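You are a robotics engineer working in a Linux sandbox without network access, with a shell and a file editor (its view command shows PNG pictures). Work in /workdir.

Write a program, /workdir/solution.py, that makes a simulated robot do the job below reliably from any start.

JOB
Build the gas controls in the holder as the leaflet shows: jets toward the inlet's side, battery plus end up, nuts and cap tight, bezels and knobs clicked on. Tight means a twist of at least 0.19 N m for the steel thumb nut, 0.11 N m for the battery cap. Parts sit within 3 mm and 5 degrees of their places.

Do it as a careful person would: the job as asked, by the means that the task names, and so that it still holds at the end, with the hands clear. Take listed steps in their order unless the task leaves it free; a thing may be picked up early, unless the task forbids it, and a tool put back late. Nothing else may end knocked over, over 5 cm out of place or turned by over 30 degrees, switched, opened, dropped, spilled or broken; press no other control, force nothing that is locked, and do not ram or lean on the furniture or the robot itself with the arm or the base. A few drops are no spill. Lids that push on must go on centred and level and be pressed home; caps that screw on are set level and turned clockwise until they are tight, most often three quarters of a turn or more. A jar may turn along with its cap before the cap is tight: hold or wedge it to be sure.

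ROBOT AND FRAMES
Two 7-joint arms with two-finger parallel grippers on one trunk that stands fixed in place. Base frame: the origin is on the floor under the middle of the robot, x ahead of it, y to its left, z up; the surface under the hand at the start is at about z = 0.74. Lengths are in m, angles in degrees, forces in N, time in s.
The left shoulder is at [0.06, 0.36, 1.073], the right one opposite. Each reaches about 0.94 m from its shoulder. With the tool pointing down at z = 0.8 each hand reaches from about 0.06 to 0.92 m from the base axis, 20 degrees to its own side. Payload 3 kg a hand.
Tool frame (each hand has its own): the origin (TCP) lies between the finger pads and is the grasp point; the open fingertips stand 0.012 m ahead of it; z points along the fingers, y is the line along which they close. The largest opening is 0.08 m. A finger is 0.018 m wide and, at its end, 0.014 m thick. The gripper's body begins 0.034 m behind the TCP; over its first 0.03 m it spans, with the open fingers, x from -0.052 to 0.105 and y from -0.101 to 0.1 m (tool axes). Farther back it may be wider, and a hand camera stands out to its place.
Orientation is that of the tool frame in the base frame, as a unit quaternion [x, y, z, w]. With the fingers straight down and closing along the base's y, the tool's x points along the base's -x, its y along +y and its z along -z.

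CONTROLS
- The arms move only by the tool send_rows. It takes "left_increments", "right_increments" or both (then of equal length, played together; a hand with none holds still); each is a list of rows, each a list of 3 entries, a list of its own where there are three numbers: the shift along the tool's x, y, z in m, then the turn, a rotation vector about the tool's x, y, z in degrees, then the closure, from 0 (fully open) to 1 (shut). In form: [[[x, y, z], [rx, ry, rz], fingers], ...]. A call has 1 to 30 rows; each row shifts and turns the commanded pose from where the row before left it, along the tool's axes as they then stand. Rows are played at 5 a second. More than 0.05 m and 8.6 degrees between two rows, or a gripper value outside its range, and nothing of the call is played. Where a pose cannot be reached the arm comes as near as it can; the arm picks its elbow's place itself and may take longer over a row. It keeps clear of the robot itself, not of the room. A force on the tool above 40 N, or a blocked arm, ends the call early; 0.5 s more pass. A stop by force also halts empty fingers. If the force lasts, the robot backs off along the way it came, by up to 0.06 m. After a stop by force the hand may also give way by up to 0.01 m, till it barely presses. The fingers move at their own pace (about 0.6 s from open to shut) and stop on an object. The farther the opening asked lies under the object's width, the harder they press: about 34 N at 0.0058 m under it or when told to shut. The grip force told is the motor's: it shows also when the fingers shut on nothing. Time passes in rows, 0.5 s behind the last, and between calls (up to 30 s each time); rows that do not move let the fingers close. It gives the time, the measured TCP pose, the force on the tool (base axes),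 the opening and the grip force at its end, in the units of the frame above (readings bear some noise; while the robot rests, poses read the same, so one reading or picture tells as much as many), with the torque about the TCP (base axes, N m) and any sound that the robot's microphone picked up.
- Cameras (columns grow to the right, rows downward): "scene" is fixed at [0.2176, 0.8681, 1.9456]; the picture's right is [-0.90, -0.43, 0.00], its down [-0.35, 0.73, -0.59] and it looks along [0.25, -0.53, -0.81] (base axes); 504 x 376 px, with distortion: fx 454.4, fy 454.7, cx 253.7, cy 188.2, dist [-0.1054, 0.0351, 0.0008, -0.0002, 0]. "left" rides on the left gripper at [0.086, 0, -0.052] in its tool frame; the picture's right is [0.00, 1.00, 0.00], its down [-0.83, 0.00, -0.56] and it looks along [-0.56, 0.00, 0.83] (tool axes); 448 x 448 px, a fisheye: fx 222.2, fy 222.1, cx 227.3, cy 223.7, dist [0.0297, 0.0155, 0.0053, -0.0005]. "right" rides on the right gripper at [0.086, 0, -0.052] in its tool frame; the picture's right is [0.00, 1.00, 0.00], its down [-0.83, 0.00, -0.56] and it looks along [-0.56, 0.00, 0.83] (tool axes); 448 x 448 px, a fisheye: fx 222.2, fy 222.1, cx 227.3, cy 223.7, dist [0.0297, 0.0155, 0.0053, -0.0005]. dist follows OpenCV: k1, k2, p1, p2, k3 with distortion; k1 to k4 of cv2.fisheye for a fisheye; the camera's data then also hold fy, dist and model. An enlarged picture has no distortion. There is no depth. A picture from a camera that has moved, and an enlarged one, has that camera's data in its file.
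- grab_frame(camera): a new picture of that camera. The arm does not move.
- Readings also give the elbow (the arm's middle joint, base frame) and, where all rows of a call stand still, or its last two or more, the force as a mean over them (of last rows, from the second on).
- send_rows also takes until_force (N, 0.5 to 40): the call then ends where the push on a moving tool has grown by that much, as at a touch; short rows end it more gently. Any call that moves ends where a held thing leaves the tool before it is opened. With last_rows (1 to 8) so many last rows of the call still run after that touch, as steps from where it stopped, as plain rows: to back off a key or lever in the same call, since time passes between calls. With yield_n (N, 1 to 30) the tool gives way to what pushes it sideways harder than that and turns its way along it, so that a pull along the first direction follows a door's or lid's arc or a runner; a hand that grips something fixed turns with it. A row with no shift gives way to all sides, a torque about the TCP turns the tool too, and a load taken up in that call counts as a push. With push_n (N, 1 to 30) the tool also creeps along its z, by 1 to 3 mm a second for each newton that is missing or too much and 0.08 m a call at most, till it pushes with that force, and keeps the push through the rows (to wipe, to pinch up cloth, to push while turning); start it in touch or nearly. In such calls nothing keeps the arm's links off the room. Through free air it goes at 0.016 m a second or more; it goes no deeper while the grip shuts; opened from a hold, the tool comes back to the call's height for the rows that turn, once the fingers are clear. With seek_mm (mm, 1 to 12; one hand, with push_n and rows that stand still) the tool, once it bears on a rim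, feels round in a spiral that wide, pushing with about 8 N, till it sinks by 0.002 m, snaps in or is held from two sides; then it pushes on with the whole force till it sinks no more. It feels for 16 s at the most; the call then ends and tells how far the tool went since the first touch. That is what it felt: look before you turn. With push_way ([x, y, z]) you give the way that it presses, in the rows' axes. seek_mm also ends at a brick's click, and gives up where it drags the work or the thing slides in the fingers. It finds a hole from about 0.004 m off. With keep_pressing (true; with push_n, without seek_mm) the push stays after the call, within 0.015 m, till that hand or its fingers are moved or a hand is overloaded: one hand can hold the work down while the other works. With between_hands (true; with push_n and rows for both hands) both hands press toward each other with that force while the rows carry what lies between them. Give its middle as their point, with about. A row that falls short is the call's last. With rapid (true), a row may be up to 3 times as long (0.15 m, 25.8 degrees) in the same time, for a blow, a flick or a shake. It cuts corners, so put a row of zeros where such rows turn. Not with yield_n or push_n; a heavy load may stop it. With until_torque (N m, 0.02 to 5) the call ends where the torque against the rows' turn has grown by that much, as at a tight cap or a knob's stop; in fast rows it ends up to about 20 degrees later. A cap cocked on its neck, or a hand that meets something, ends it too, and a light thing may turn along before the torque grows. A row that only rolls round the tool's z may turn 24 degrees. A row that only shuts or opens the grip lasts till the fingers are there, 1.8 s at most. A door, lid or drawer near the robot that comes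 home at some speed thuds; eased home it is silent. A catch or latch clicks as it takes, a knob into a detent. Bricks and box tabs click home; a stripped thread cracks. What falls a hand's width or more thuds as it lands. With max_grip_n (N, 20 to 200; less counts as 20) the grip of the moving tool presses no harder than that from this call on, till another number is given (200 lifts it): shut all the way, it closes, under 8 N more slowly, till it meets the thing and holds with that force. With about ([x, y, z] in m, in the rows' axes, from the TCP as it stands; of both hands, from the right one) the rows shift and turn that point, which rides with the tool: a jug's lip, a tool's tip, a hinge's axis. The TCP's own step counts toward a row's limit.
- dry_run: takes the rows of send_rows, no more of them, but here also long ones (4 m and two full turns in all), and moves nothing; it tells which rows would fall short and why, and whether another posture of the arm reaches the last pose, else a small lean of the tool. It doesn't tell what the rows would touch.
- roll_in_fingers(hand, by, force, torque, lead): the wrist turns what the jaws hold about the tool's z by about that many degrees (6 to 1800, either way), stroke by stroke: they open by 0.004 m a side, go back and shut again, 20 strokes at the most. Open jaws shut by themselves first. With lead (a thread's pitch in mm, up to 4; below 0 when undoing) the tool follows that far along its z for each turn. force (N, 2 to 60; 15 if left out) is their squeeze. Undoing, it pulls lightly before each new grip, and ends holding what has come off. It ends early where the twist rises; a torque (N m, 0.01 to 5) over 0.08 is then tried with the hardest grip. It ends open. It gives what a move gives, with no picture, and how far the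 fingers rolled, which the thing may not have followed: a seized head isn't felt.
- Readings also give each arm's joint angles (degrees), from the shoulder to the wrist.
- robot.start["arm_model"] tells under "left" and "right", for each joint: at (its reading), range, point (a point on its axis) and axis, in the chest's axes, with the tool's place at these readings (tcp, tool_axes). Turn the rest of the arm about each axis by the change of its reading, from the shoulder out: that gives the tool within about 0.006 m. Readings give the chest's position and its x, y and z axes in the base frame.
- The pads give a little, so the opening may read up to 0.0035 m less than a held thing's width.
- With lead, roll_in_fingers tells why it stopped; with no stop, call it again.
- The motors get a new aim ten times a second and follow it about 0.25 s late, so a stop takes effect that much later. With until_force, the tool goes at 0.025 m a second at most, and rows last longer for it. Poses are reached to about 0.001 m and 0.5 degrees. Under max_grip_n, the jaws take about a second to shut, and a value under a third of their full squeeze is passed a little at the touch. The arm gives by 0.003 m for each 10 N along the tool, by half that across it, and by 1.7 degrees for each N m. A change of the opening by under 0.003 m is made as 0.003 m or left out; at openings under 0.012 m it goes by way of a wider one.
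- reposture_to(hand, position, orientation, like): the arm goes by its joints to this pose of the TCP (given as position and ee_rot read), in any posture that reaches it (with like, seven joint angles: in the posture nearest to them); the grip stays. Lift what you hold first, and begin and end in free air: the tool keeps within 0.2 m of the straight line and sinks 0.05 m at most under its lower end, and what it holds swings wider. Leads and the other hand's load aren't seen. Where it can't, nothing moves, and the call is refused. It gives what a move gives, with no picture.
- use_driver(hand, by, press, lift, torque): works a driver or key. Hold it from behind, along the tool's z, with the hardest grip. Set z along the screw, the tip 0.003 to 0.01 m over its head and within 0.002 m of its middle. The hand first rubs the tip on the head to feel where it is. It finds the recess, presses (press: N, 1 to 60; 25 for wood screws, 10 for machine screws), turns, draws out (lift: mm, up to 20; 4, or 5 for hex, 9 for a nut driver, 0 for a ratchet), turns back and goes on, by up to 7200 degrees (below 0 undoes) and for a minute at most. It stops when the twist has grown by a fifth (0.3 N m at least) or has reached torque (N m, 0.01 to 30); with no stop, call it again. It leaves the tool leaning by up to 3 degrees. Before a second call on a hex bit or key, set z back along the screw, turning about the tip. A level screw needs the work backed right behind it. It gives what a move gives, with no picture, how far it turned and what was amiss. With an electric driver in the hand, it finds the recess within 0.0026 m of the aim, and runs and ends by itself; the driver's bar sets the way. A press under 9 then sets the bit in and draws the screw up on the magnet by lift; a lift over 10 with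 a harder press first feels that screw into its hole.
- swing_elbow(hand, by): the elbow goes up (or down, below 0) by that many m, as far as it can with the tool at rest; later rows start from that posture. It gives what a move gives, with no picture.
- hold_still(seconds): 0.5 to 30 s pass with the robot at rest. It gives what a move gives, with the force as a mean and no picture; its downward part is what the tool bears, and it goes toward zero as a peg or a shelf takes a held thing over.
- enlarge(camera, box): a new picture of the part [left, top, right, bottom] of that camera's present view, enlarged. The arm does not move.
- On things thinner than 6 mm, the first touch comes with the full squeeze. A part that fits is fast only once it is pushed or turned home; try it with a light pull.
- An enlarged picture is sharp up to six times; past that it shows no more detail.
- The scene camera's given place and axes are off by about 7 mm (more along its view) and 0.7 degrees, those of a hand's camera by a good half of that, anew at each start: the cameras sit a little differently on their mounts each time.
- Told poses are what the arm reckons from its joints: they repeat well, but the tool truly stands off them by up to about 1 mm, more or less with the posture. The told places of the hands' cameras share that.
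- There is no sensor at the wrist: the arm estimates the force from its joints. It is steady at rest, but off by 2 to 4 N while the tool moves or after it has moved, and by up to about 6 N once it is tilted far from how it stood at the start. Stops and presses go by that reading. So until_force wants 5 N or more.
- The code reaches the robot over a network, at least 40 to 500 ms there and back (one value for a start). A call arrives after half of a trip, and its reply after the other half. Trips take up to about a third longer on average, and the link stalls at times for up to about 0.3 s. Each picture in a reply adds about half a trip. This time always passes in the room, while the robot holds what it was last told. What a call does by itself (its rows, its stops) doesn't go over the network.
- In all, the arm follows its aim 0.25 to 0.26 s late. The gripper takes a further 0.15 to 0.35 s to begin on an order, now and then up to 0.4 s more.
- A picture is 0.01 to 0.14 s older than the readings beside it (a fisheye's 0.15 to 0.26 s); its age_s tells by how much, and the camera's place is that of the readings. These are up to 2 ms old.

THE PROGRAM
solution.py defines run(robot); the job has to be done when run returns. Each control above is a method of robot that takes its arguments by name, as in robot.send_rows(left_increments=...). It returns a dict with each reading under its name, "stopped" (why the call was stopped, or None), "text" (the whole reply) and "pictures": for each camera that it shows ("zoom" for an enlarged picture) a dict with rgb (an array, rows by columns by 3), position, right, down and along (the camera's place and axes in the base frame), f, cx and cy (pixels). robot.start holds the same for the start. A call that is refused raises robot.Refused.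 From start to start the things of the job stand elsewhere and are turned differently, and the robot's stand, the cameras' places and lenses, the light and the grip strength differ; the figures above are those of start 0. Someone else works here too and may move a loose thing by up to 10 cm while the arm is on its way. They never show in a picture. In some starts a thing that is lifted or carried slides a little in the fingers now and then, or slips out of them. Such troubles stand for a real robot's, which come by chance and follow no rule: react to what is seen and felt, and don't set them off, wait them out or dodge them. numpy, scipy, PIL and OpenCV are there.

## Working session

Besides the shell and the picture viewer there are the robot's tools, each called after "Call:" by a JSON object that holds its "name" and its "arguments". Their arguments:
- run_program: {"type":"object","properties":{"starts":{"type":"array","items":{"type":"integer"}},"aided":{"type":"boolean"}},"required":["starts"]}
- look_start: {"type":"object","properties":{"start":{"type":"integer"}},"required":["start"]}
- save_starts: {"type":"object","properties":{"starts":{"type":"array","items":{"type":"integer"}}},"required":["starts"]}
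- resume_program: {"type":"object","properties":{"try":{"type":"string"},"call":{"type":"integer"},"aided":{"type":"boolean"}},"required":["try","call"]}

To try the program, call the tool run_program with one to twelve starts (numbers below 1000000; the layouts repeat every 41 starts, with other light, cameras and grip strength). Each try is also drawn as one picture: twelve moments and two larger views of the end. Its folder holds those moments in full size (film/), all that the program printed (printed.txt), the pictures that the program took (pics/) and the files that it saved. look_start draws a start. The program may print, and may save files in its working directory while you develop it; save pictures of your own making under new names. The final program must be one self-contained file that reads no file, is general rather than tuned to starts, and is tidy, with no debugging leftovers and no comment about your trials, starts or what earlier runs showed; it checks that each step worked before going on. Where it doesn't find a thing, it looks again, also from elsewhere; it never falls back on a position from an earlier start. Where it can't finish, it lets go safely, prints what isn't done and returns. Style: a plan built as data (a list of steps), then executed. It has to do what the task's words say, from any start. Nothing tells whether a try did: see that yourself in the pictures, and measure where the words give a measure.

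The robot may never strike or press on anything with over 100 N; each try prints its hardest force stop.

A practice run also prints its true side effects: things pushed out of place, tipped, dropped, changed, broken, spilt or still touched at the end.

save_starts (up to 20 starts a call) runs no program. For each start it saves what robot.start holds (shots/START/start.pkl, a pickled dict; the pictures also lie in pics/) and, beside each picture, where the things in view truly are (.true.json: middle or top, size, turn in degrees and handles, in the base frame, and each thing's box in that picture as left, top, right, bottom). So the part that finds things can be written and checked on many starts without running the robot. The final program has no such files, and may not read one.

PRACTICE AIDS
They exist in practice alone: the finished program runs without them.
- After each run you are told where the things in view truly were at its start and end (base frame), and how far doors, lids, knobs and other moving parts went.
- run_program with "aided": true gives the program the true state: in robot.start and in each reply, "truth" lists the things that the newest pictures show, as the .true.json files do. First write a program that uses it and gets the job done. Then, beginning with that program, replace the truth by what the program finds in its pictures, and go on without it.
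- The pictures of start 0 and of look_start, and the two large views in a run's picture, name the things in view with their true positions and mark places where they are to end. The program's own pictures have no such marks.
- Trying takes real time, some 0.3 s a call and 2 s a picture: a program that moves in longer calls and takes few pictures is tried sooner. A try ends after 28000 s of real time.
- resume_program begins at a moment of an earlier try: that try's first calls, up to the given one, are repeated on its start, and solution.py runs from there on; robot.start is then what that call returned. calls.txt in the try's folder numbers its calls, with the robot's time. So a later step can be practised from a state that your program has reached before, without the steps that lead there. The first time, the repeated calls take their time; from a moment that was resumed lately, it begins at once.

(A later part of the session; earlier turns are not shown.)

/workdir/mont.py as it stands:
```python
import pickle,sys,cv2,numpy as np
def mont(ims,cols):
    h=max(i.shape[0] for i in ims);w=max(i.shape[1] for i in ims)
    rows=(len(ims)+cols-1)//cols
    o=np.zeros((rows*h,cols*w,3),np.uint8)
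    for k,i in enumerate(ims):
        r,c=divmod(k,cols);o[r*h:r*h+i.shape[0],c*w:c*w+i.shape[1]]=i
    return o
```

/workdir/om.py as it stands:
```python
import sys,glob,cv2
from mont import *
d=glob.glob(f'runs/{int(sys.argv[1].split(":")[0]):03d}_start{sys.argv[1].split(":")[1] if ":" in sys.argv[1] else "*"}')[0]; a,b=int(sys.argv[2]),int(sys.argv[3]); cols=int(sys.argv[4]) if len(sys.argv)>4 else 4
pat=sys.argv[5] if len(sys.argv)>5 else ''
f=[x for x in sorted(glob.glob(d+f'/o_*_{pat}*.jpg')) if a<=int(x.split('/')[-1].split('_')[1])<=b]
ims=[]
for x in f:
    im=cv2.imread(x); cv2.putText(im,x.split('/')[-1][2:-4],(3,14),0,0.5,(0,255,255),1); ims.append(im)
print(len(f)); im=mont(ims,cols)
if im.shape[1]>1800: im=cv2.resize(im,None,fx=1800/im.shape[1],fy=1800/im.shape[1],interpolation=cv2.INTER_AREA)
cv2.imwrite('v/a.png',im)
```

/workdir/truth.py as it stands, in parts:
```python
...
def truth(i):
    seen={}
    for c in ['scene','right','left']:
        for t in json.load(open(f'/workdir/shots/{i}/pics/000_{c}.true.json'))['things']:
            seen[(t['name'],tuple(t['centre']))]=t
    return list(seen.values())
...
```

```bash
cd /workdir; cat src/40_arm.py; cat dev/go.py; cat mkgo; cat dv.py
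```

```text
# ---------------------------------------------------------------- an arm with its hand and camera

DOWN = turn("y", 180)
CAMERA = shift(0.0864, 0, -0.052) @ turn("z", 90) @ turn("x", -34.21)
OPEN = 0.08


class Trouble(Exception):
    """A step did not go as planned."""


class Blocked(Trouble):
    """A hand could not get where it was to go."""


def twist_and_swing(t):
    """A tool's orientation as a turn about the vertical (degrees) and then a lean (rotation vector)."""
    lean = swing(-UP, t[:3, 2])
    return heading(-(lean[:3, :3].T @ t[:3, 0])), rotation_vector(lean)


def upright(tool):
    """A tool's pose without its lean."""
    return pose(tool[:3, 3]) @ turn("z", twist_and_swing(tool)[0]) @ DOWN


class Kinematics:
    """The arm's joints, for judging many poses at once."""

    def __init__(self, start, hand):
        model = start["arm_model"][hand]
        chest = pose(start["chest position"], np.array(start["chest axes"]).T)
        self.zero = np.radians(model["at"])
        self.limits = np.radians(model["range"])
        self.points = apply(chest, model["point"])
        self.axes = unit(np.array(model["axis"]) @ chest[:3, :3].T)
        self.tool = chest @ pose(model["tcp"], np.array(model["tool_axes"]).T)
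        self.shoulder = self.points[0]
        self.side = self.axes[0, 2]

    def forward(self, q):
        """Tool poses, and each joint's point and axis, for joint angles q (n, 7)."""
        t = np.tile(np.eye(4), (len(q), 1, 1))
        points, axes = [], []
        for j in range(7):
            points.append(t[:, :3, :3] @ self.points[j] + t[:, :3, 3])
            axes.append(t[:, :3, :3] @ self.axes[j])
            step = np.tile(np.eye(4), (len(q), 1, 1))
            step[:, :3, :3] = Rotation.from_rotvec(np.outer(q[:, j] - self.zero[j], self.axes[j])).as_matrix()
            step[:, :3, 3] = self.points[j] - step[:, :3, :3] @ self.points[j]
            t = t @ step
        return t @ self.tool, np.stack(points, 1), np.stack(axes, 1)

    def solve(self, goals):
        """Elbow-up joint angles for the poses, and whether they reach them within the joints' ranges, with a bent wrist."""
        goals = np.asarray(goals)
        out = goals[:, :3, 3] - self.shoulder
        q = np.tile(np.radians([0, 10, 0, 105, 0, 65, 0.0]), (len(goals), 1))
        q[:, 0] = self.side * np.arctan2(out[:, 1], out[:, 0])
        q[:, 6] = q[:, 0] - self.side * np.arctan2(-goals[:, 1, 1], goals[:, 0, 1]) - self.side * np.pi / 2
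        rest = np.array([0, 0, 0.3, 0, 0, 0, 0])
        for _ in range(24):
            t, points, axes = self.forward(q)
            turns = Rotation.from_matrix(goals[:, :3, :3] @ t[:, :3, :3].transpose(0, 2, 1)).as_rotvec()
            error = np.c_[goals[:, :3, 3] - t[:, :3, 3], 0.3 * turns]
            if np.abs(error).max() < 0.2 * MM:
                break
            jacobian = np.concatenate([np.cross(axes, t[:, None, :3, 3] - points), 0.3 * axes], 2)
            normal = jacobian @ jacobian.transpose(0, 2, 1) + np.diag(1e-4 + rest ** 2)
            step = np.linalg.solve(normal, jacobian @ error[..., None] - (rest ** 2 * q)[..., None])[..., 0]
            q = q + step / np.maximum(np.abs(step).max(1, keepdims=True) / 0.5, 1)
            q[:, 3] = np.maximum(q[:, 3], np.radians(31))
        middle = self.limits[6].mean()
        q[:, 6] = (q[:, 6] - middle + np.pi) % (2 * np.pi) - np.pi + middle
        inside = ((q > self.limits[:, 0] + 0.06) & (q < self.limits[:, 1] - 0.06)).all(1)
        inside &= (q[:, 5] > np.radians(8)) & (np.abs(q[:, 4]) < np.radians(110))
        clear_of_trunk = (goals[:, 0] @ CAMERA[:, 3] > 0.26) & (goals[:, 0, 3] > 0.26)
        return q, inside & clear_of_trunk & (np.linalg.norm(error, axis=1) < 0.5 * MM)

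    def room_to_screw(self, tool):
        """A measure of how far the wrist can turn clockwise from a pose."""
        q, reached = self.solve([tool])
        return -self.side * q[0, 6] if reached[0] else -np.inf

    def wrist_room(self, q, things):
        """How far the housing of the wrist's bend keeps from the table and the things, in the worst of these postures."""
        _, points, axes = self.forward(q)
        core = np.vstack([points[:, 5] + along * axes[:, 5] for along in (-0.01, 0.035, 0.078)])
        near = [thing.skin for thing in things if thing.shape.depth(apply(inverse(thing.at), core)).min() < 0.09]
        return min([core[:, 2].min() - TABLE] + [cdist(core, skin).min() for skin in near]) - 0.055


class Arm:
    """Moves one hand, keeps track of its commanded pose and of what it holds, and takes its pictures."""

    def __init__(self, robot, hand):
        self.robot, self.hand = robot, hand
        self.kinematics = Kinematics(robot.start, hand)
        self.lens = robot.start["pictures"][hand]
        self.mount, self.grey = np.eye(4), np.median(self.lens["rgb"], axis=(0, 1))
        self.aim = View(self.lens).told @ inverse(CAMERA)
        self.reply, self.bias = robot.start, np.zeros(3)
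        self.opening = OPEN
        self.held, self.sounds, self.mishaps = None, "", []
        self.rest = pose((0.56, np.sign(self.kinematics.shoulder[1]) * 0.76, 1.08)) @ DOWN

    def read(self, name):
        return np.array(self.reply[f"{self.hand}_{name}"], float)

    @property
    def measured(self):
        return pose(self.read("position") + self.bias, Rotation.from_quat(self.read("ee_rot")).as_matrix())

    @property
    def gap(self):
        return float(self.read("finger_gap"))

    @property
    def twist(self):
        """How far the upper arm is turned about itself from its usual posture, in degrees."""
        return abs(self.read("joint angles")[2])

    @contextmanager
    def working_at(self, tool):
        """Count it against a pose if the hand is blocked meanwhile, so that later plans shun it."""
        try:
            yield
        except Blocked:
            self.mishaps.append(tool)
            raise

    def call(self, control, **arguments):
        try:
            return getattr(self.robot, control)(**arguments)
        except self.robot.Refused as refusal:
            raise Trouble(f"{control} was refused: {refusal}") from refusal

    def reaches(self, poses):
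        return self.kinematics.solve(poses)[1]

    def rows(self, poses):
        rows, last = [], self.aim
        for t in poses:
            step = inverse(last) @ t
            closure = float(np.clip(1 - self.opening / OPEN, 0, 1))
            rows.append([step[:3, 3].tolist(), np.degrees(rotation_vector(step)).tolist(), closure])
            last = t
        return {f"{self.hand}_increments": rows}

    def follow(self, poses, **options):
        """Play the poses as rows. Gives the reason of a stop, or None."""
        for first in range(0, len(poses), 30):
            batch = poses[first:first + 30]
            self.reply = self.call("send_rows", **self.rows(batch), **options)
            self.aim = batch[-1]
            self.sounds += self.reply.get("heard") or ""
            if self.reply["stopped"] or "push_n" in options or "is now the measured" in self.reply["text"]:
                self.aim = self.measured
            if self.reply["stopped"]:
                return self.reply["stopped"]
        return None

    def command(self, control, **options):
        """Run one of the robot's own motions."""
        self.reply = self.call(control, hand=self.hand, **options)
        self.aim = self.measured

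    def reposture(self, goal):
        """Go to a pose by the joints, so as to stand there in the usual posture."""
        self.command("reposture_to", position=goal[:3, 3].tolist(), orientation=Rotation.from_matrix(goal[:3, :3]).as_quat().tolist(),
                     like=np.degrees(self.kinematics.solve([goal])[0][0]).tolist())

    def path(self, goals, step=0.04, degrees=8.0):
        """Poses from the commanded one through the goals, turning the way round that the wrist allows."""
        q, _ = self.kinematics.solve([self.aim, *goals])
        q[0] = np.radians(self.read("joint angles"))
        wrist = np.degrees(q[:, 0] - q[:, 6]) * self.kinematics.side
        poses = []
        for a, b, expected in zip([self.aim, *goals], goals, np.diff(wrist)):
            (twist, lean), (twist_b, lean_b) = twist_and_swing(a), twist_and_swing(b)
            by = wrap(twist_b - twist)
            by = expected + wrap(by - expected) if abs(by) > 15 or abs(expected) > 270 else by
            sweep = abs(by) + np.degrees(np.linalg.norm(lean_b - lean))
            count = int(max(1, np.ceil(distance(a, b) / step), np.ceil(sweep / degrees)))
            for k in np.arange(1, count + 1) / count:
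                leaning = pose(a[:3, 3] + k * (b[:3, 3] - a[:3, 3]), cv2.Rodrigues(lean + k * (lean_b - lean))[0])
                poses.append(leaning @ turn("z", twist + k * by) @ DOWN)
        return poses

    def move(self, *goals, step=0.04):
        """Go through the goals in free air, and come to rest at the last."""
        for way in (goals, goals[-1:]):
            stopped = self.follow(self.path(way, step) + [goals[-1]] * 3)
            if not stopped and distance(self.measured, goals[-1]) < 3 * MM:
                return
            self.aim = self.measured
            if stopped:
                break
        if stopped and "left the tool" in stopped:
            raise Trouble(f"it slipped out of the {self.hand} hand")
        raise Blocked(f"the {self.hand} hand did not get there ({stopped or 'out of reach'})")

    def home_in(self, goal, way):
        """Come to a pose along a direction, in ever shorter legs, each of which makes up for the error of the last."""
        for left in (9, 5, 2, 0):
            leg = pose(-way * left * MM) @ goal
            if self.follow(self.path([leg], 4 * MM) + [leg], until_force=9) or "leant on" in self.reply["text"]:
                raise Blocked(f"the {self.hand} hand met something")
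            if left:
                self.aim = self.measured

    def press(self, depth, force, step=1.5 * MM):
        """Go down by depth at most, till the push has grown by force. Tells whether it did."""
        count = int(np.ceil(depth / step))
        poses = [shift(0, 0, -depth * k / count) @ self.aim for k in range(1, count + 1)]
        return bool(self.follow(poses, until_force=force))

    def bear_down(self, poses, force, **options):
        """Keep pushing down with a force while the poses are played."""
        return self.follow(poses, push_n=force, push_way=(-UP @ self.aim[:3, :3]).tolist(), **options)

    def seek(self):
        """Press down and feel round for a hole. Tells whether one was felt."""
        return bool(self.bear_down([self.aim] * 5, 10, seek_mm=3))

    def set_opening(self, opening):
        self.opening = opening
        self.follow([self.aim] * 5)

    def faces(self, point):
        return angle_between(apply(inverse(self.aim @ CAMERA), point), UP) < 56

    def look(self, point, half):
        """An enlarged picture that spans half metres to each side of the point."""
        local = apply(inverse(self.aim @ CAMERA @ self.mount), point)
        flat = (local[:2] + [[-half, 0], [half, 0]]) / max(local[2], 0.02)
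        reach = np.maximum(np.linalg.norm(flat, axis=1, keepdims=True), 1e-9)
        angle = np.arctan(reach)
        bent = angle * np.polyval([*self.lens["dist"][::-1], 1], angle ** 2)
        (left, a), (right, b) = flat / reach * bent * self.lens["f"] + (self.lens["cx"], self.lens["cy"])
        left, row = np.clip([left, (a + b) / 2 - 8], 0, self.lens["rgb"].shape[0] - 41)
        box = [left, row, np.clip(right, left + 40, self.lens["rgb"].shape[1] - 1), row + 16]
        view = View(self.call("enlarge", camera=self.hand, box=list(map(float, box)))["pictures"]["zoom"], self.mount, self.grey)
        view.blockers = gripper(view.tool, max(self.gap, self.held.width if self.held else 0))
        self.bias += 0.15 * (view.tool - self.measured)[:3, 3]
        return view


def stress(b, robot):
    """dev: lets go of carried parts at random places, to practise the recovery"""
    rng = np.random.default_rng(int(abs(robot.start['right_position'][0] * 1e4) + abs(robot.start['pictures']['scene']['rgb'][::9, ::9].astype(int).sum()) + SEED))
    done = Counter()
    def hook(arm):
        move = arm.move
        def moved(*goals, **k):
            h = arm.held
            if h and not getattr(h, 'flown', 0) and (len(goals) >= 3):
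                h.flown = 1; p = DROP * (1.0 if PLAN.index(b.step) > 6 or h.thing.kind not in SMALL_PARTS else 0.4)
                if rng.random() < p and done[b.step.name] < 1:
                    done[b.step.name] += 1
                    poses = arm.path(goals, 0.04); cut = int(len(poses) * rng.random() ** 0.45)
                    if cut > 22: arm.follow(poses[:cut - 20]); poses = poses[cut - 20:]; cut = 20
                    batch = (poses + poses[-1:] * 8)[:cut + 3]; batch += batch[-1:] * 3; rows = arm.rows(batch)
                    for row in rows[f'{arm.hand}_increments'][max(cut - 1, 0):]: row[2] = float(np.clip(1 - (h.width + 0.016) / OPEN, 0, 1))
                    arm.reply = arm.call('send_rows', **rows); arm.aim = arm.measured; arm.opening = min(h.width + 0.016, OPEN)
                    r = robot.grab_frame(camera='scene')
                    print(robot.n, 'DROP', h.thing.kind.name, (apply(inverse(b.holder.at), arm.aim[:3, 3]) * 1000).round())
                    raise Trouble('test drop')
            return move(*goals, **k)
        arm.move = moved
    for arm in b.arms: hook(arm)


def run(robot):
    if RESUME: robot, b = restore(robot, *RESUME, Builder)
    else: robot = Rec(robot); b = Builder(robot)
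    DEV['rec'] = robot; DEV['more'] = MORE; DEV['troubles'] = []
    if RESUME and os.path.exists('/workdir/dev/fix.py'): exec(open('/workdir/dev/fix.py').read(), globals(), locals())
    out = sys.stdout; sys.stdout = open('full.txt', 'w', buffering=1)
    def guarded(f):
        def g(*a):
            try: return f(*a)
            except Trouble as t:
                DEV['troubles'].append(f'{robot.n} {a[0].name if a else ""}: {str(t)[:90]}'); print(robot.n, 'TROUBLE', [f.name for f in traceback.extract_tb(t.__traceback__)][1:])
                if len(DEV['troubles']) - DEV['base'] >= 8: raise SystemError('too many troubles')
                raise
        return g
    b.advance = guarded(b.advance); b.empty_hands = guarded(b.empty_hands); DEV['base'] = 0
    if DROP: stress(b, robot)
    try:
        if not RESUME:
            assert b.survey(); print('missing', [k.name for k in b.missing(list(LARGE_THINGS) + list(SMALL_PARTS))])
            for t in b.things: print(t.kind.name, t.middle.round(4), 'tilt %.0f yaw %.0f' % (t.tilt, heading(t.at[:3, 0])))
        trace('mark', b)
        for step in PLAN[:UPTO]:
            if step.name not in b.built:
                DEV['base'] = len(DEV['troubles'])
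                if not b.carry_out(step):
                    print('FAILED', step.name, file=out)
                    if not (DROP and PLAN.index(step) > 8): break
                trace('mark', b)
        b.withdraw()
    except Exception: traceback.print_exc(file=sys.stdout); traceback.print_exc(limit=-1, file=out)
    sys.stdout = out
    print('built', len(b.built), 'real %.0f' % (time.time() - robot.t0), '; '.join(t for t in DEV['troubles'] if 'test drop' not in t)); robot.save()
#!/bin/bash
# [DROP=p SEED=n] mkgo [RESUME tuple] [UPTO] [MORE]
cd /workdir; echo -e "\nRESUME = ${1:-None}; UPTO = ${2:-99}; MORE = ${3:-0}; DROP = ${DROP:-0}; SEED = ${SEED:-0}" > dev/_cfg.py; ./build dev/rec.py dev/trace.py dev/_cfg.py dev/go.py
"""dev helpers: load src modules into one namespace"""
import glob,pickle,sys,os
for _f in sorted(glob.glob('/workdir/src/*.py')):
    exec(compile(open(_f).read(),_f,'exec'),globals())
from mont import mont
from ms import load
from truth import truth,start
np.set_printoptions(suppress=True,linewidth=160,precision=4)
def overlay(view,items,scale=2,crop=None):
    im=cv2.resize(view.rgb[:,:,::-1].copy(),None,fx=scale,fy=scale,interpolation=cv2.INTER_CUBIC)
    for k,(shape,at) in enumerate(items):
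        p,t=view.outline(shape,at)
        if not len(p): continue
        for u in (view.project(p)+0.5)*scale-0.5:
            cv2.circle(im,(int(round(u[0]*16)),int(round(u[1]*16))),12,[(0,255,0),(255,0,255),(255,255,0),(0,0,255)][k%4],-1,cv2.LINE_AA,4)
    if crop is not None:
        shape,at=items[0]; u=(view.project(apply(at,shape.middle))+0.5)*scale
        im=cv2.getRectSubPix(im,(crop,crop),tuple(map(float,u)))
    return im
def label(im,s):
    cv2.putText(im,str(s),(3,14),0,0.5,(0,255,255),1); return im
exec(open('/workdir/dev/rec.py').read())
LOGS={}
def logview(run,n,mounts=None):
    """the View of enlarge call n of a run"""
    if run not in LOGS:
        st=pickle.load(open(f'/workdir/runs/{run}/states.pkl','rb')); LOGS[run]=(pickle.load(open(f'/workdir/runs/{run}/log.pkl','rb')),st[min(st)])
    log,st=LOGS[run]; name,k,r=log[n]; assert name=='enlarge',(n,name)
    h=k['camera']; a=st['arms'][HANDS.index(h)]
    v=View(Rec.unpack(r)['pictures']['zoom'],a['mount'],a['grey']); v.hand=h; v.n=n
    g=[x[2][h+'_finger_gap'] for x in log[:n] if h+'_finger_gap' in x[2]][-1]; v.blockers=gripper(v.tool,g); return v
def logviews(run,a,b):
    logview(run,5); return [logview(run,n) for n in range(a,b+1) if n<len(LOGS[run][0]) and LOGS[run][0][n][0]=='enlarge']
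def logthings(run,n):
    st=pickle.load(open(f'/workdir/runs/{run}/states.pkl','rb'))[n]; return [Thing(KINDS[k],at,l) for k,at,l in st['things']]
```

```bash
cd /workdir; cp -r src dev/src_032; grep -n "aim" runs/032_start20/full.txt | tail -22 | cut -c1-170; cat dev/pv.py; cat dev/trace.py; ls runs | tail -60 | tr '\n' ' '
```

```text
143:539 aim [-0.01  0.07  0.03] mm [0. 0. 0.] deg sup 0.51
154:624 aim [-0.05  0.11 -0.37] mm [0.   0.   0.01] deg sup 0.55
166:657 aim [-0.95 -1.72 -0.76] mm [0. 0. 0.] deg sup 0.61
172:681 aim [-0.16  0.11  0.06] mm [0. 0. 0.] deg sup 0.63
180:702 aim [ 0.04 -0.09 -0.13] mm [0. 0. 0.] deg sup 0.67
201:759 aim [ 0.23 -0.29  0.41] mm [0. 0. 0.] deg sup 0.55
213:791 aim [-0.62 -0.94 -0.47] mm [0. 0. 0.] deg sup 0.67
224:818 aim [-0.27  0.21 -0.21] mm [0. 0. 0.] deg sup 0.71
235:848 aim [0.34 0.59 0.24] mm [0. 0. 0.] deg sup 0.89
244:880 aim [-0.21 -0.44  0.07] mm [0. 0. 0.] deg sup 0.90
251:902 aim [0.   0.23 0.22] mm [0. 0. 0.] deg sup 0.82
264:954 aim [ 0.15 -0.24  0.  ] mm [0. 0. 0.] deg sup 0.94
274:985 aim [-0.02  1.32  1.6 ] mm [0. 0. 0.] deg sup 0.55
281:1009 aim [-0.24  0.55 -0.96] mm [0. 0. 0.] deg sup 0.56
290:1041 aim [ 0.92 -0.98 -3.74] mm [0. 0. 0.] deg sup 0.45
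306:1086 aim [ 0.72 -1.29 -2.35] mm [0. 0. 0.] deg sup 0.39
313:1110 aim [-1.54 -1.13  0.57] mm [0. 0. 0.] deg sup 0.45
318:1119 aim [ 1.78  0.8  -0.8 ] mm [0. 0. 0.] deg sup 0.39
331:1166 aim [0.19 0.85 0.93] mm [0. 0. 0.] deg sup 0.34
347:1211 aim [-0.83 -1.36 -0.71] mm [0. 0. 0.] deg sup 0.40
363:1255 aim [ 0.88 -0.24  0.34] mm [0. 0. 0.] deg sup 0.48
379:1299 aim [-1.   -0.76 -0.48] mm [0. 0. 0.] deg sup 0.49
"""pv RUN:start n n n ... -> v/a.png (enlarge pictures at/after these calls)"""
from dv import *
ims=[]
for a in sys.argv[1:]:
    if ':' in a: r,s=a.split(':'); run=f'{int(r):03d}_start{s}'; logview(run,5) if 0 else None; log=pickle.load(open(f'runs/{run}/log.pkl','rb')); continue
    lo,_,hi=a.partition('-')
    ns=[n for n in range(int(lo),int(hi)+1) if log[n][0]=='enlarge'] if hi else [next(n for n in range(int(lo),len(log)) if log[n][0]=='enlarge')]
    for n in ns: ims.append(label(Rec.unpack(log[n][2])['pictures']['zoom']['rgb'][:,:,::-1].copy(),f'{run[4:]} {n}'))
ims=[cv2.resize(i,(448,448)) for i in ims]
c=min(4,len(ims)); ims+=[ims[0]*0]*(-len(ims)%c)
cv2.imwrite('v/a.png',np.vstack([np.hstack(ims[i:i+c]) for i in range(0,len(ims),c)]))


def dpose(a, b):
    d = inverse(a) @ b
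    return '%s mm %s deg' % ((d[:3, 3] * 1000).round(2), np.degrees(rotation_vector(d)).round(2))
def overlay(view, items, scale=1):
    im = cv2.resize(view.rgb[:, :, ::-1].copy(), None, fx=scale, fy=scale, interpolation=cv2.INTER_CUBIC)
    for k, (shape, at, *bl) in enumerate(items):
        p, t = view.outline(shape, at, 1, *bl)
        for u in ((view.project(p) + 0.5) * scale - 0.5 if len(p) else []):
            cv2.circle(im, (int(round(u[0] * 16)), int(round(u[1] * 16))), 14, [(0, 255, 0), (255, 0, 255), (255, 255, 0), (0, 0, 255)][k % 4], -1, cv2.LINE_AA, 4)
    return im
DEV = {}
def keep(tag, views, items):
    if DEV['rec']._r is not None:
        for i, v in enumerate(views): cv2.imwrite('o_%04d_%s%d.jpg' % (DEV['rec'].n, tag, i), overlay(v, items))
def trace(tag, *a):
    n = DEV['rec'].n
    if tag == 'measure':
        thing, match, views = a
        print(n, 'measure', thing.kind.name, match.thing.middle, 'tilt %.1f sup %.2f like %.2f' % (match.thing.tilt, match.support, match.likeness), dpose(thing.at, match.thing.at))
        keep('m', views, [(thing.shape, match.thing.at)])
    elif tag == 'grasp':
        print(n, tag, a[0].hand, 'err', dpose(a[1], a[0].measured))
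    elif tag == 'load':
        arm, views, at, support = a; view = views[0]
        c = arm.held.thing.shape.middle
        pr = view.tool @ inverse(arm.held.tool)
        print(n, 'load gap %.1f sup %.2f' % (arm.gap * 1000, support), 'd', ((apply(at, c) - apply(pr, c)) @ view.tool[:3, :3] * 1000).round(2), np.degrees(rotation_vector(at @ inverse(pr)) @ view.tool[:3, :3]).round(2))
        keep('l', views, [(arm.held.thing.shape, at)])
    elif tag == 'gripped':
        arm = a[1]; th = arm.held.thing
        if DEV.get('more'): arm.look(th.middle if th.kind in SMALL_PARTS else apply(arm.measured, (0.03, 0, 0)), min(th.shape.radius + 0.008, 0.07))
    elif tag == 'say':
        say(*a)
    elif tag == 'mark':
        if not any(x.held for x in a[0].arms): DEV['rec'].mark(a[0]); print('MARK', n, 't %.0f' % (time.time() - DEV['rec'].t0))
    elif tag in ('fit', 'relocate'):
        t = a[-1]; g = t.hold.thing.at @ t.hold.tool
        print(f'== {n} {tag} {a[0].name if tag == "fit" else t.hold.thing.kind.name} {t.arm.hand} cost {t.cost:.1f} from {t.hold.thing.middle.round(3)} tilt {t.hold.thing.tilt:.0f} hold {(t.hold.tool[:3,3]*1000).round(1)} slant {t.hold.slant} yaw {twist_and_swing(g)[0]:.0f} lean {angle_between(g[:3,2],-UP):.0f} -> {t.tool[:3,3].round(3)} yaw {twist_and_swing(t.tool)[0]:.0f} lean {angle_between(t.tool[:3,2],-UP):.0f}')
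    elif tag == 'aim':
        step, base, at, support, views, b = a
        print(n, 'aim', dpose(base.at, at), 'sup %.2f' % support); keep('a', views, [(base.shape, at, b.others(base))])
    elif tag == 'placed':
        print(n, 'placed', a[0].name, dpose(a[1], a[2].at))
    else:
        print(n, tag, *a)
def say(arm, tag, ref=None, w=24):
    r = arm.reply
    print(DEV['rec'].n, tag, 'at', ((arm.measured[:3, 3] - ref[:3, 3]) * 1000).round(2) if ref is not None else '', 'F', arm.read('wrist_force'), 'T', arm.read('ft_torque'), 'gap', arm.gap,
          [l.replace('the force on the tool changed by as much as was asked; the commanded pose now lies on the row','force').replace('stopped in row','stop')[:w] for l in r['text'].split('\n') if not l.startswith(('left_', 'right_', 't:', 'chest', 'left joints', 'right joints'))])
019_start22 019_start24 019_start26 019_start27 019_start28 019_start5 019_start6 020_start1 020_start10 021_start26 021_start27 022_start1 022_start10 023_start20 023_start5 024_start20 025_start20 026_start20 027_start14 027_start24 027_start27 027_start8 028_start0 028_start11 028_start12 028_start13 028_start15 028_start16 028_start2 028_start3 028_start4 028_start6 028_start7 028_start9 029_start4 030_start4 031_start16 031_start17 031_start18 031_start19 031_start21 031_start22 031_start23 031_start25 031_start26 031_start28 031_start4 031_start7 032_start1 032_start10 032_start19 032_start20 032_start23 032_start27 032_start29 032_start4 032_start43 032_start5 032_start54 032_start56 
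```

```bash
cd /workdir; cat dev/rec.py; cat truth.py; ./py -c "
from truth import truth
from collections import Counter
t=truth(0); print(t[3] if isinstance(t,list) else list(t.items())[3])
"
```

```text
import pickle, os, glob, time, traceback, sys
np.set_printoptions(suppress=True, linewidth=200, precision=4)
class Rec:
    """dev: records all replies; can first replay the replies of an earlier try"""
    def __init__(s, robot, replay=None, upto=0):
        s._r = robot; s.log = []; s.Refused = robot.Refused if robot else RuntimeError; s.old = []; s.upto = 0; s.t0 = time.time()
        s.start = robot.start if robot else None; s.states = {}
        if replay:
            s.old = pickle.load(open(replay, 'rb')); s.upto = upto or len(s.old) - 1; s.start = s.unpack(s.old[0][2])
        s.log.append(('start', {}, s.pack(s.start)))
    @staticmethod
    def pack(r):
        r = dict(r); r['pictures'] = {k: {**p, 'rgb': cv2.imencode('.png', p['rgb'])[1]} for k, p in r.get('pictures', {}).items()}; return r
    @staticmethod
    def unpack(r):
        r = dict(r); r['pictures'] = {k: {**p, 'rgb': cv2.imdecode(p['rgb'], 1)} for k, p in r.get('pictures', {}).items()}; return r
    @property
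    def n(s): return len(s.log) - 1
    def __getattr__(s, name):
        def call(**k):
            i = len(s.log)
            if i <= s.upto:
                assert s.old[i][0] == name, f'replay differs at {i}: {s.old[i][0]} vs {name}'
                s.log.append(s.old[i]); return s.unpack(s.old[i][2])
            if s._r is None: raise SystemExit('end of replay')
            r = getattr(s._r, name)(**k); s.log.append((name, k, s.pack(r)))
            return r
        return call
    def mark(s, bench):
        s.states[s.n] = dict(things=[(t.kind.name, t.at.copy(), t.loose) for t in bench.things],
            built={k: bench.things.index(t) for k, t in getattr(bench, 'built', {}).items() if t in bench.things},
            arms=[dict(mount=a.mount, grey=a.grey, aim=a.aim, opening=a.opening, bias=a.bias.copy(), reply={k: v for k, v in a.reply.items() if k != 'pictures'}) for a in bench.arms])
    def save(s, **more):
        if s._r is not None:
            pickle.dump(s.log, open('log.pkl', 'wb')); pickle.dump(s.states, open('states.pkl', 'wb'))
            for k, v in more.items(): pickle.dump(v, open(k + '.pkl', 'wb'))
KINDS = {k.name: k for k in (HOLDER, PEG_BOARD, PLAIN_BOARD, LEAFLET, MANIFOLD, STRIP, *SMALL_PARTS)}
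def restore(robot, run, n, cls=None, offline=False):
    """dev: a bench as it was after call n of a run"""
    d = f'/workdir/runs/{run}/'
    rec = Rec(robot, d + 'log.pkl', n); rec.log = rec.old[:n + 1]
    if offline: rec.upto = len(rec.old) - 1
    states = pickle.load(open(d + 'states.pkl', 'rb')); st = states[n]; rec.states = {k: v for k, v in states.items() if k <= n}
    bench = (cls or Bench)(rec)
    bench.things = [Thing(KINDS[k], at, loose) for k, at, loose in st['things']]; bench.holder = bench.things[0]
    bench.built = {k: bench.things[i] for k, i in st['built'].items()}
    for a, v in zip(bench.arms, st['arms']): a.__dict__.update(v)
    return rec, bench
import json,pickle,numpy as np
def truth(i):
    seen={}
    for c in ['scene','right','left']:
        for t in json.load(open(f'/workdir/shots/{i}/pics/000_{c}.true.json'))['things']:
            seen[(t['name'],tuple(t['centre']))]=t
    return list(seen.values())
def start(i): return pickle.load(open(f'/workdir/shots/{i}/start.pkl','rb'))
{'name': 'gas valve', 'centre': [0.569, 0.381, 0.779], 'size': [0.024, 0.053, 0.077], 'yaw': -159.0, 'tilt': 0, 'foot_top_z': [0.74, 0.817], 'box': [212, 195, 241, 225]}
```

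```bash
cd /workdir; sed -n 272,312p runs/032_start20/full.txt | cut -c1-200; ./py om.py 32:20 985 1130 4 _a; ./py -c "
from truth import truth
from collections import Counter
c=Counter()
for i in range(30):
    for t in truth(i): c[t['name'],int(round(t['tilt']/10)*10)]+=1
for k in sorted(c): print(k,c[k],end='; ')
"
```

```text
MARK 981 t 2412
== 981 fit knob 1 right cost 0.7 from [ 0.806 -0.203  0.767] tilt 0 hold [ 0.  0. 18.] slant 0.0 yaw -7 lean 0 -> [0.639 0.191 0.854] yaw 45 lean 0
985 aim [-0.02  1.32  1.6 ] mm [0. 0. 0.] deg sup 0.55
989 measure knob [ 0.8054 -0.202   0.7676] tilt 0.3 sup 0.63 like 1.00 [-0.3  -0.75  0.47] mm [ 0.15  0.23 -0.53] deg
993 grasp right err [ 0.33 -0.06 -0.15] mm [-0.1   0.24 -0.14] deg
997 DROP knob [ 38.  62. 143.]
997 TROUBLE ['advance', 'fit_in', '<genexpr>', 'insert', 'travel', 'moved']
knob 1: test drop
== 1004 fit knob 1 right cost 0.8 from [0.49  0.036 0.753] tilt 0 hold [ 0.  0. 18.] slant 0.0 yaw 44 lean 0 -> [0.64  0.191 0.856] yaw 15 lean 0
1009 aim [-0.24  0.55 -0.96] mm [0. 0. 0.] deg sup 0.56
1013 measure knob [0.4924 0.0345 0.7536] tilt 0.4 sup 0.68 like 0.99 [1.97 1.38 0.24] mm [ 0.36 -0.2  -0.24] deg
1017 grasp right err [ 0.11 -0.31  0.06] mm [-0.09  0.21 -0.09] deg
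1021 load gap 36.5 sup 0.60 d [-0.47  0.2   0.23] [-0.  -0.5 -1.2]
1025 entry at [ 0.41 -0.85 15.53] F [ 0.  -0.1  2.4] T [-0.1  -0.02  0.16] gap 0.0365 []
1026 press at [0.11 0.05 0.83] F [-2.8 -0.8  2.3] T [-0.05 -0.29  0.34] gap 0.0365 ['stop 14 (right hand): fo']
1034 p20 at [ 0.33  0.71 -1.06] F [-2.5 -1.   1.9] T [ 0.   -0.28  0.22] gap 0.0154 ['heard: snap', 'stop 22 (right hand): fo']
MARK 1035 t 2499
== 1035 fit knob 2 right cost 2.3 from [ 0.747 -0.063  0.753] tilt 0 hold [ 0.  0. 18.] slant 0.0 yaw 162 lean 0 -> [0.638 0.111 0.854] yaw -165 lean 0
1041 aim [ 0.92 -0.98 -3.74] mm [0. 0. 0.] deg sup 0.45
1045 measure knob [ 0.7482 -0.0642  0.7538] tilt 0.5 sup 0.67 like 0.99 [-0.1   1.72  0.69] mm [-0.45 -0.24 -0.85] deg
1049 grasp right err [-0.2   0.49 -0.17] mm [-0.36 -0.05 -0.05] deg
1053 load gap 36.5 sup 0.63 d [0.1  0.2  0.41] [ 0.01 -0.74  2.05]
1057 entry at [ 0.18  0.23 17.44] F [-0.2 -1.8  7.4] T [ 0.15 -0.2   0.2 ] gap 0.0365 []
1058 press at [ 0.38  0.43 17.44] F [-1.5 -1.6  3.6] T [ 0.12 -0.11  0.14] gap 0.0365 ['stop 4 (right hand): for']
1059 seek False at [ 2.98  1.33 17.94] F [-1.9 -2.6 10.1] T [-0.14 -0.17  0.15] gap 0.0365 ['the right tool went sinc']
1063 load gap 36.5 sup 0.63 d [-0.17  0.    0.03] [-0.   -0.42  0.06]
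1067 entry at [ 0.12  0.16 17.54] F [-1.8  0.   7.3] T [-0.05 -0.32  0.21] gap 0.0365 []
1068 press at [ 0.22  0.16 17.54] F [-1.6 -0.2  1.9] T [ 0.   -0.17  0.15] gap 0.0365 ['stop 5 (right hand): for']
1069 seek False at [ 1.82  0.76 17.74] F [-1.8 -3.7 10.2] T [ 0.24 -0.14  0.2 ] gap 0.0365 ['the right tool went sinc']
1071 TROUBLE ['advance', 'fit_in']
knob 2: it does not go in
1074 load gap 36.5 sup 0.58 d [-0.39  0.01  0.22] [-0.01 -0.25 -1.57]
1082 measure knob [ 0.7483 -0.0642  0.7534] tilt 0.5 sup 0.63 like 0.98 [ 0.01 -0.01 -0.33] mm [-0.35 -0.32  1.03] deg
== 1082 fit knob 2 right cost 2.8 from [ 0.748 -0.064  0.753] tilt 0 hold [ 0.  0. 18.] slant 0.0 yaw 176 lean 0 -> [0.637 0.11  0.851] yaw -150 lean 0
1086 aim [ 0.72 -1.29 -2.35] mm [0. 0. 0.] deg sup 0.39
1090 measure knob [ 0.7483 -0.0641  0.7531] tilt 0.6 sup 0.66 like 1.00 [-0.02 -0.22 -0.2 ] mm [-0.54 -0.13 -0.19] deg
1094 grasp right err [ 0.03 -0.41  0.41] mm [-0.24 -0.22  0.01] deg
1098 DROP knob [ 34.  36. 139.]
1098 TROUBLE ['advance', 'fit_in', '<genexpr>', 'insert', 'travel', 'moved']
knob 2: test drop
== 1105 fit knob 2 left cost 2.9 from [ 0.728 -0.033  0.753] tilt 0 hold [ 0.  0. 18.] slant 0.0 yaw -176 lean 0 -> [0.636 0.109 0.848] yaw -150 lean 0
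0
('black bezel', 0) 66; ('black bezel', 10) 1; ('black bezel', 20) 19; ('black bezel', 30) 2; ('black bezel', 40) 2; ('control strip', 0) 30; ('gas manifold', 0) 30; ('gas valve', 0) 73; ('gas valve', 40) 4; ('gas valve', 90) 13; ('small silver knob', 0) 71; ('small silver knob', 20) 6; ('small silver knob', 30) 7; ('small silver knob', 40) 2; ('small silver knob', 90) 2; ('small silver knob', 180) 2; ('steel thumb nut', 0) 52; ('steel thumb nut', 40) 1; ('steel thumb nut', 50) 1; ('steel thumb nut', 90) 6; ('teal battery', 0) 30; ('white spacer', 0) 52; ('white spacer', 90) 8; Traceback (most recent call last):
  File "/workdir/om.py", line 9, in <module>
    print(len(f)); im=mont(ims,cols)
                      ~~~~^^^^^^^^^^
  File "/workdir/mont.py", line 3, in mont
    h=max(i.shape[0] for i in ims);w=max(i.shape[1] for i in ims)
ValueError: max() iterable argument is empty
```

View /workdir/v/a.png

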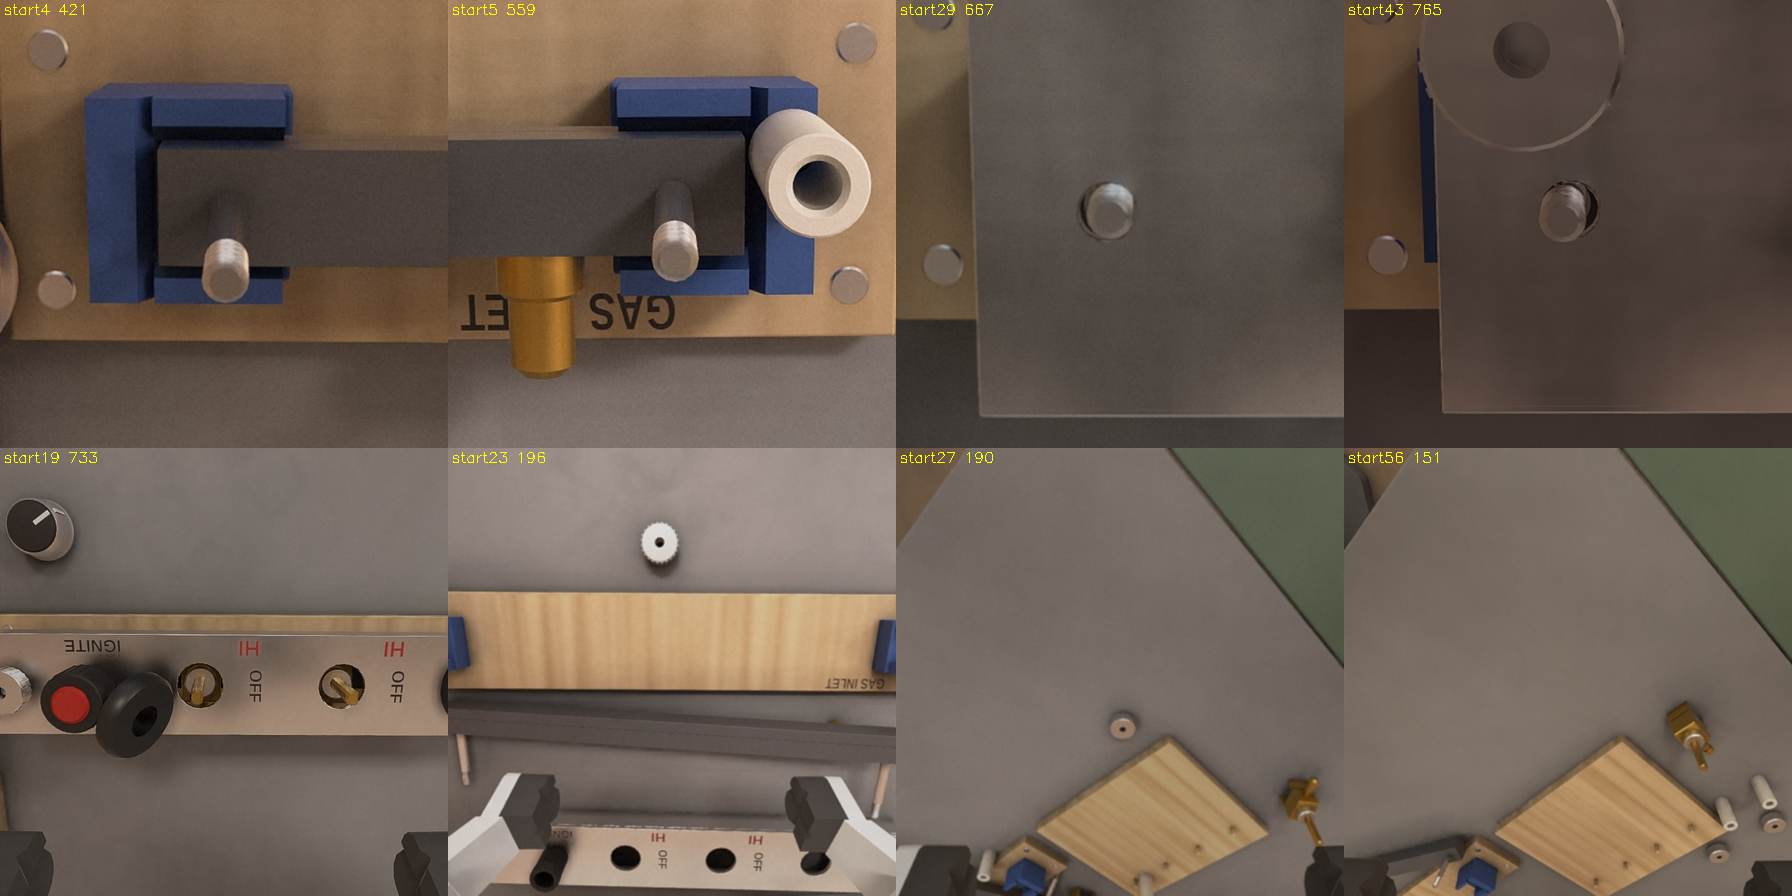

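```bash
cd /workdir; cat om.py; ./py om.py 32:20 985 1130 4 a
```

```text
import sys,glob,cv2
from mont import *
d=glob.glob(f'runs/{int(sys.argv[1].split(":")[0]):03d}_start{sys.argv[1].split(":")[1] if ":" in sys.argv[1] else "*"}')[0]; a,b=int(sys.argv[2]),int(sys.argv[3]); cols=int(sys.argv[4]) if len(sys.argv)>4 else 4
pat=sys.argv[5] if len(sys.argv)>5 else ''
f=[x for x in sorted(glob.glob(d+f'/o_*_{pat}*.jpg')) if a<=int(x.split('/')[-1].split('_')[1])<=b]
ims=[]
for x in f:
    im=cv2.imread(x); cv2.putText(im,x.split('/')[-1][2:-4],(3,14),0,0.5,(0,255,255),1); ims.append(im)
print(len(f)); im=mont(ims,cols)
if im.shape[1]>1800: im=cv2.resize(im,None,fx=1800/im.shape[1],fy=1800/im.shape[1],interpolation=cv2.INTER_AREA)
cv2.imwrite('v/a.png',im)
12
```

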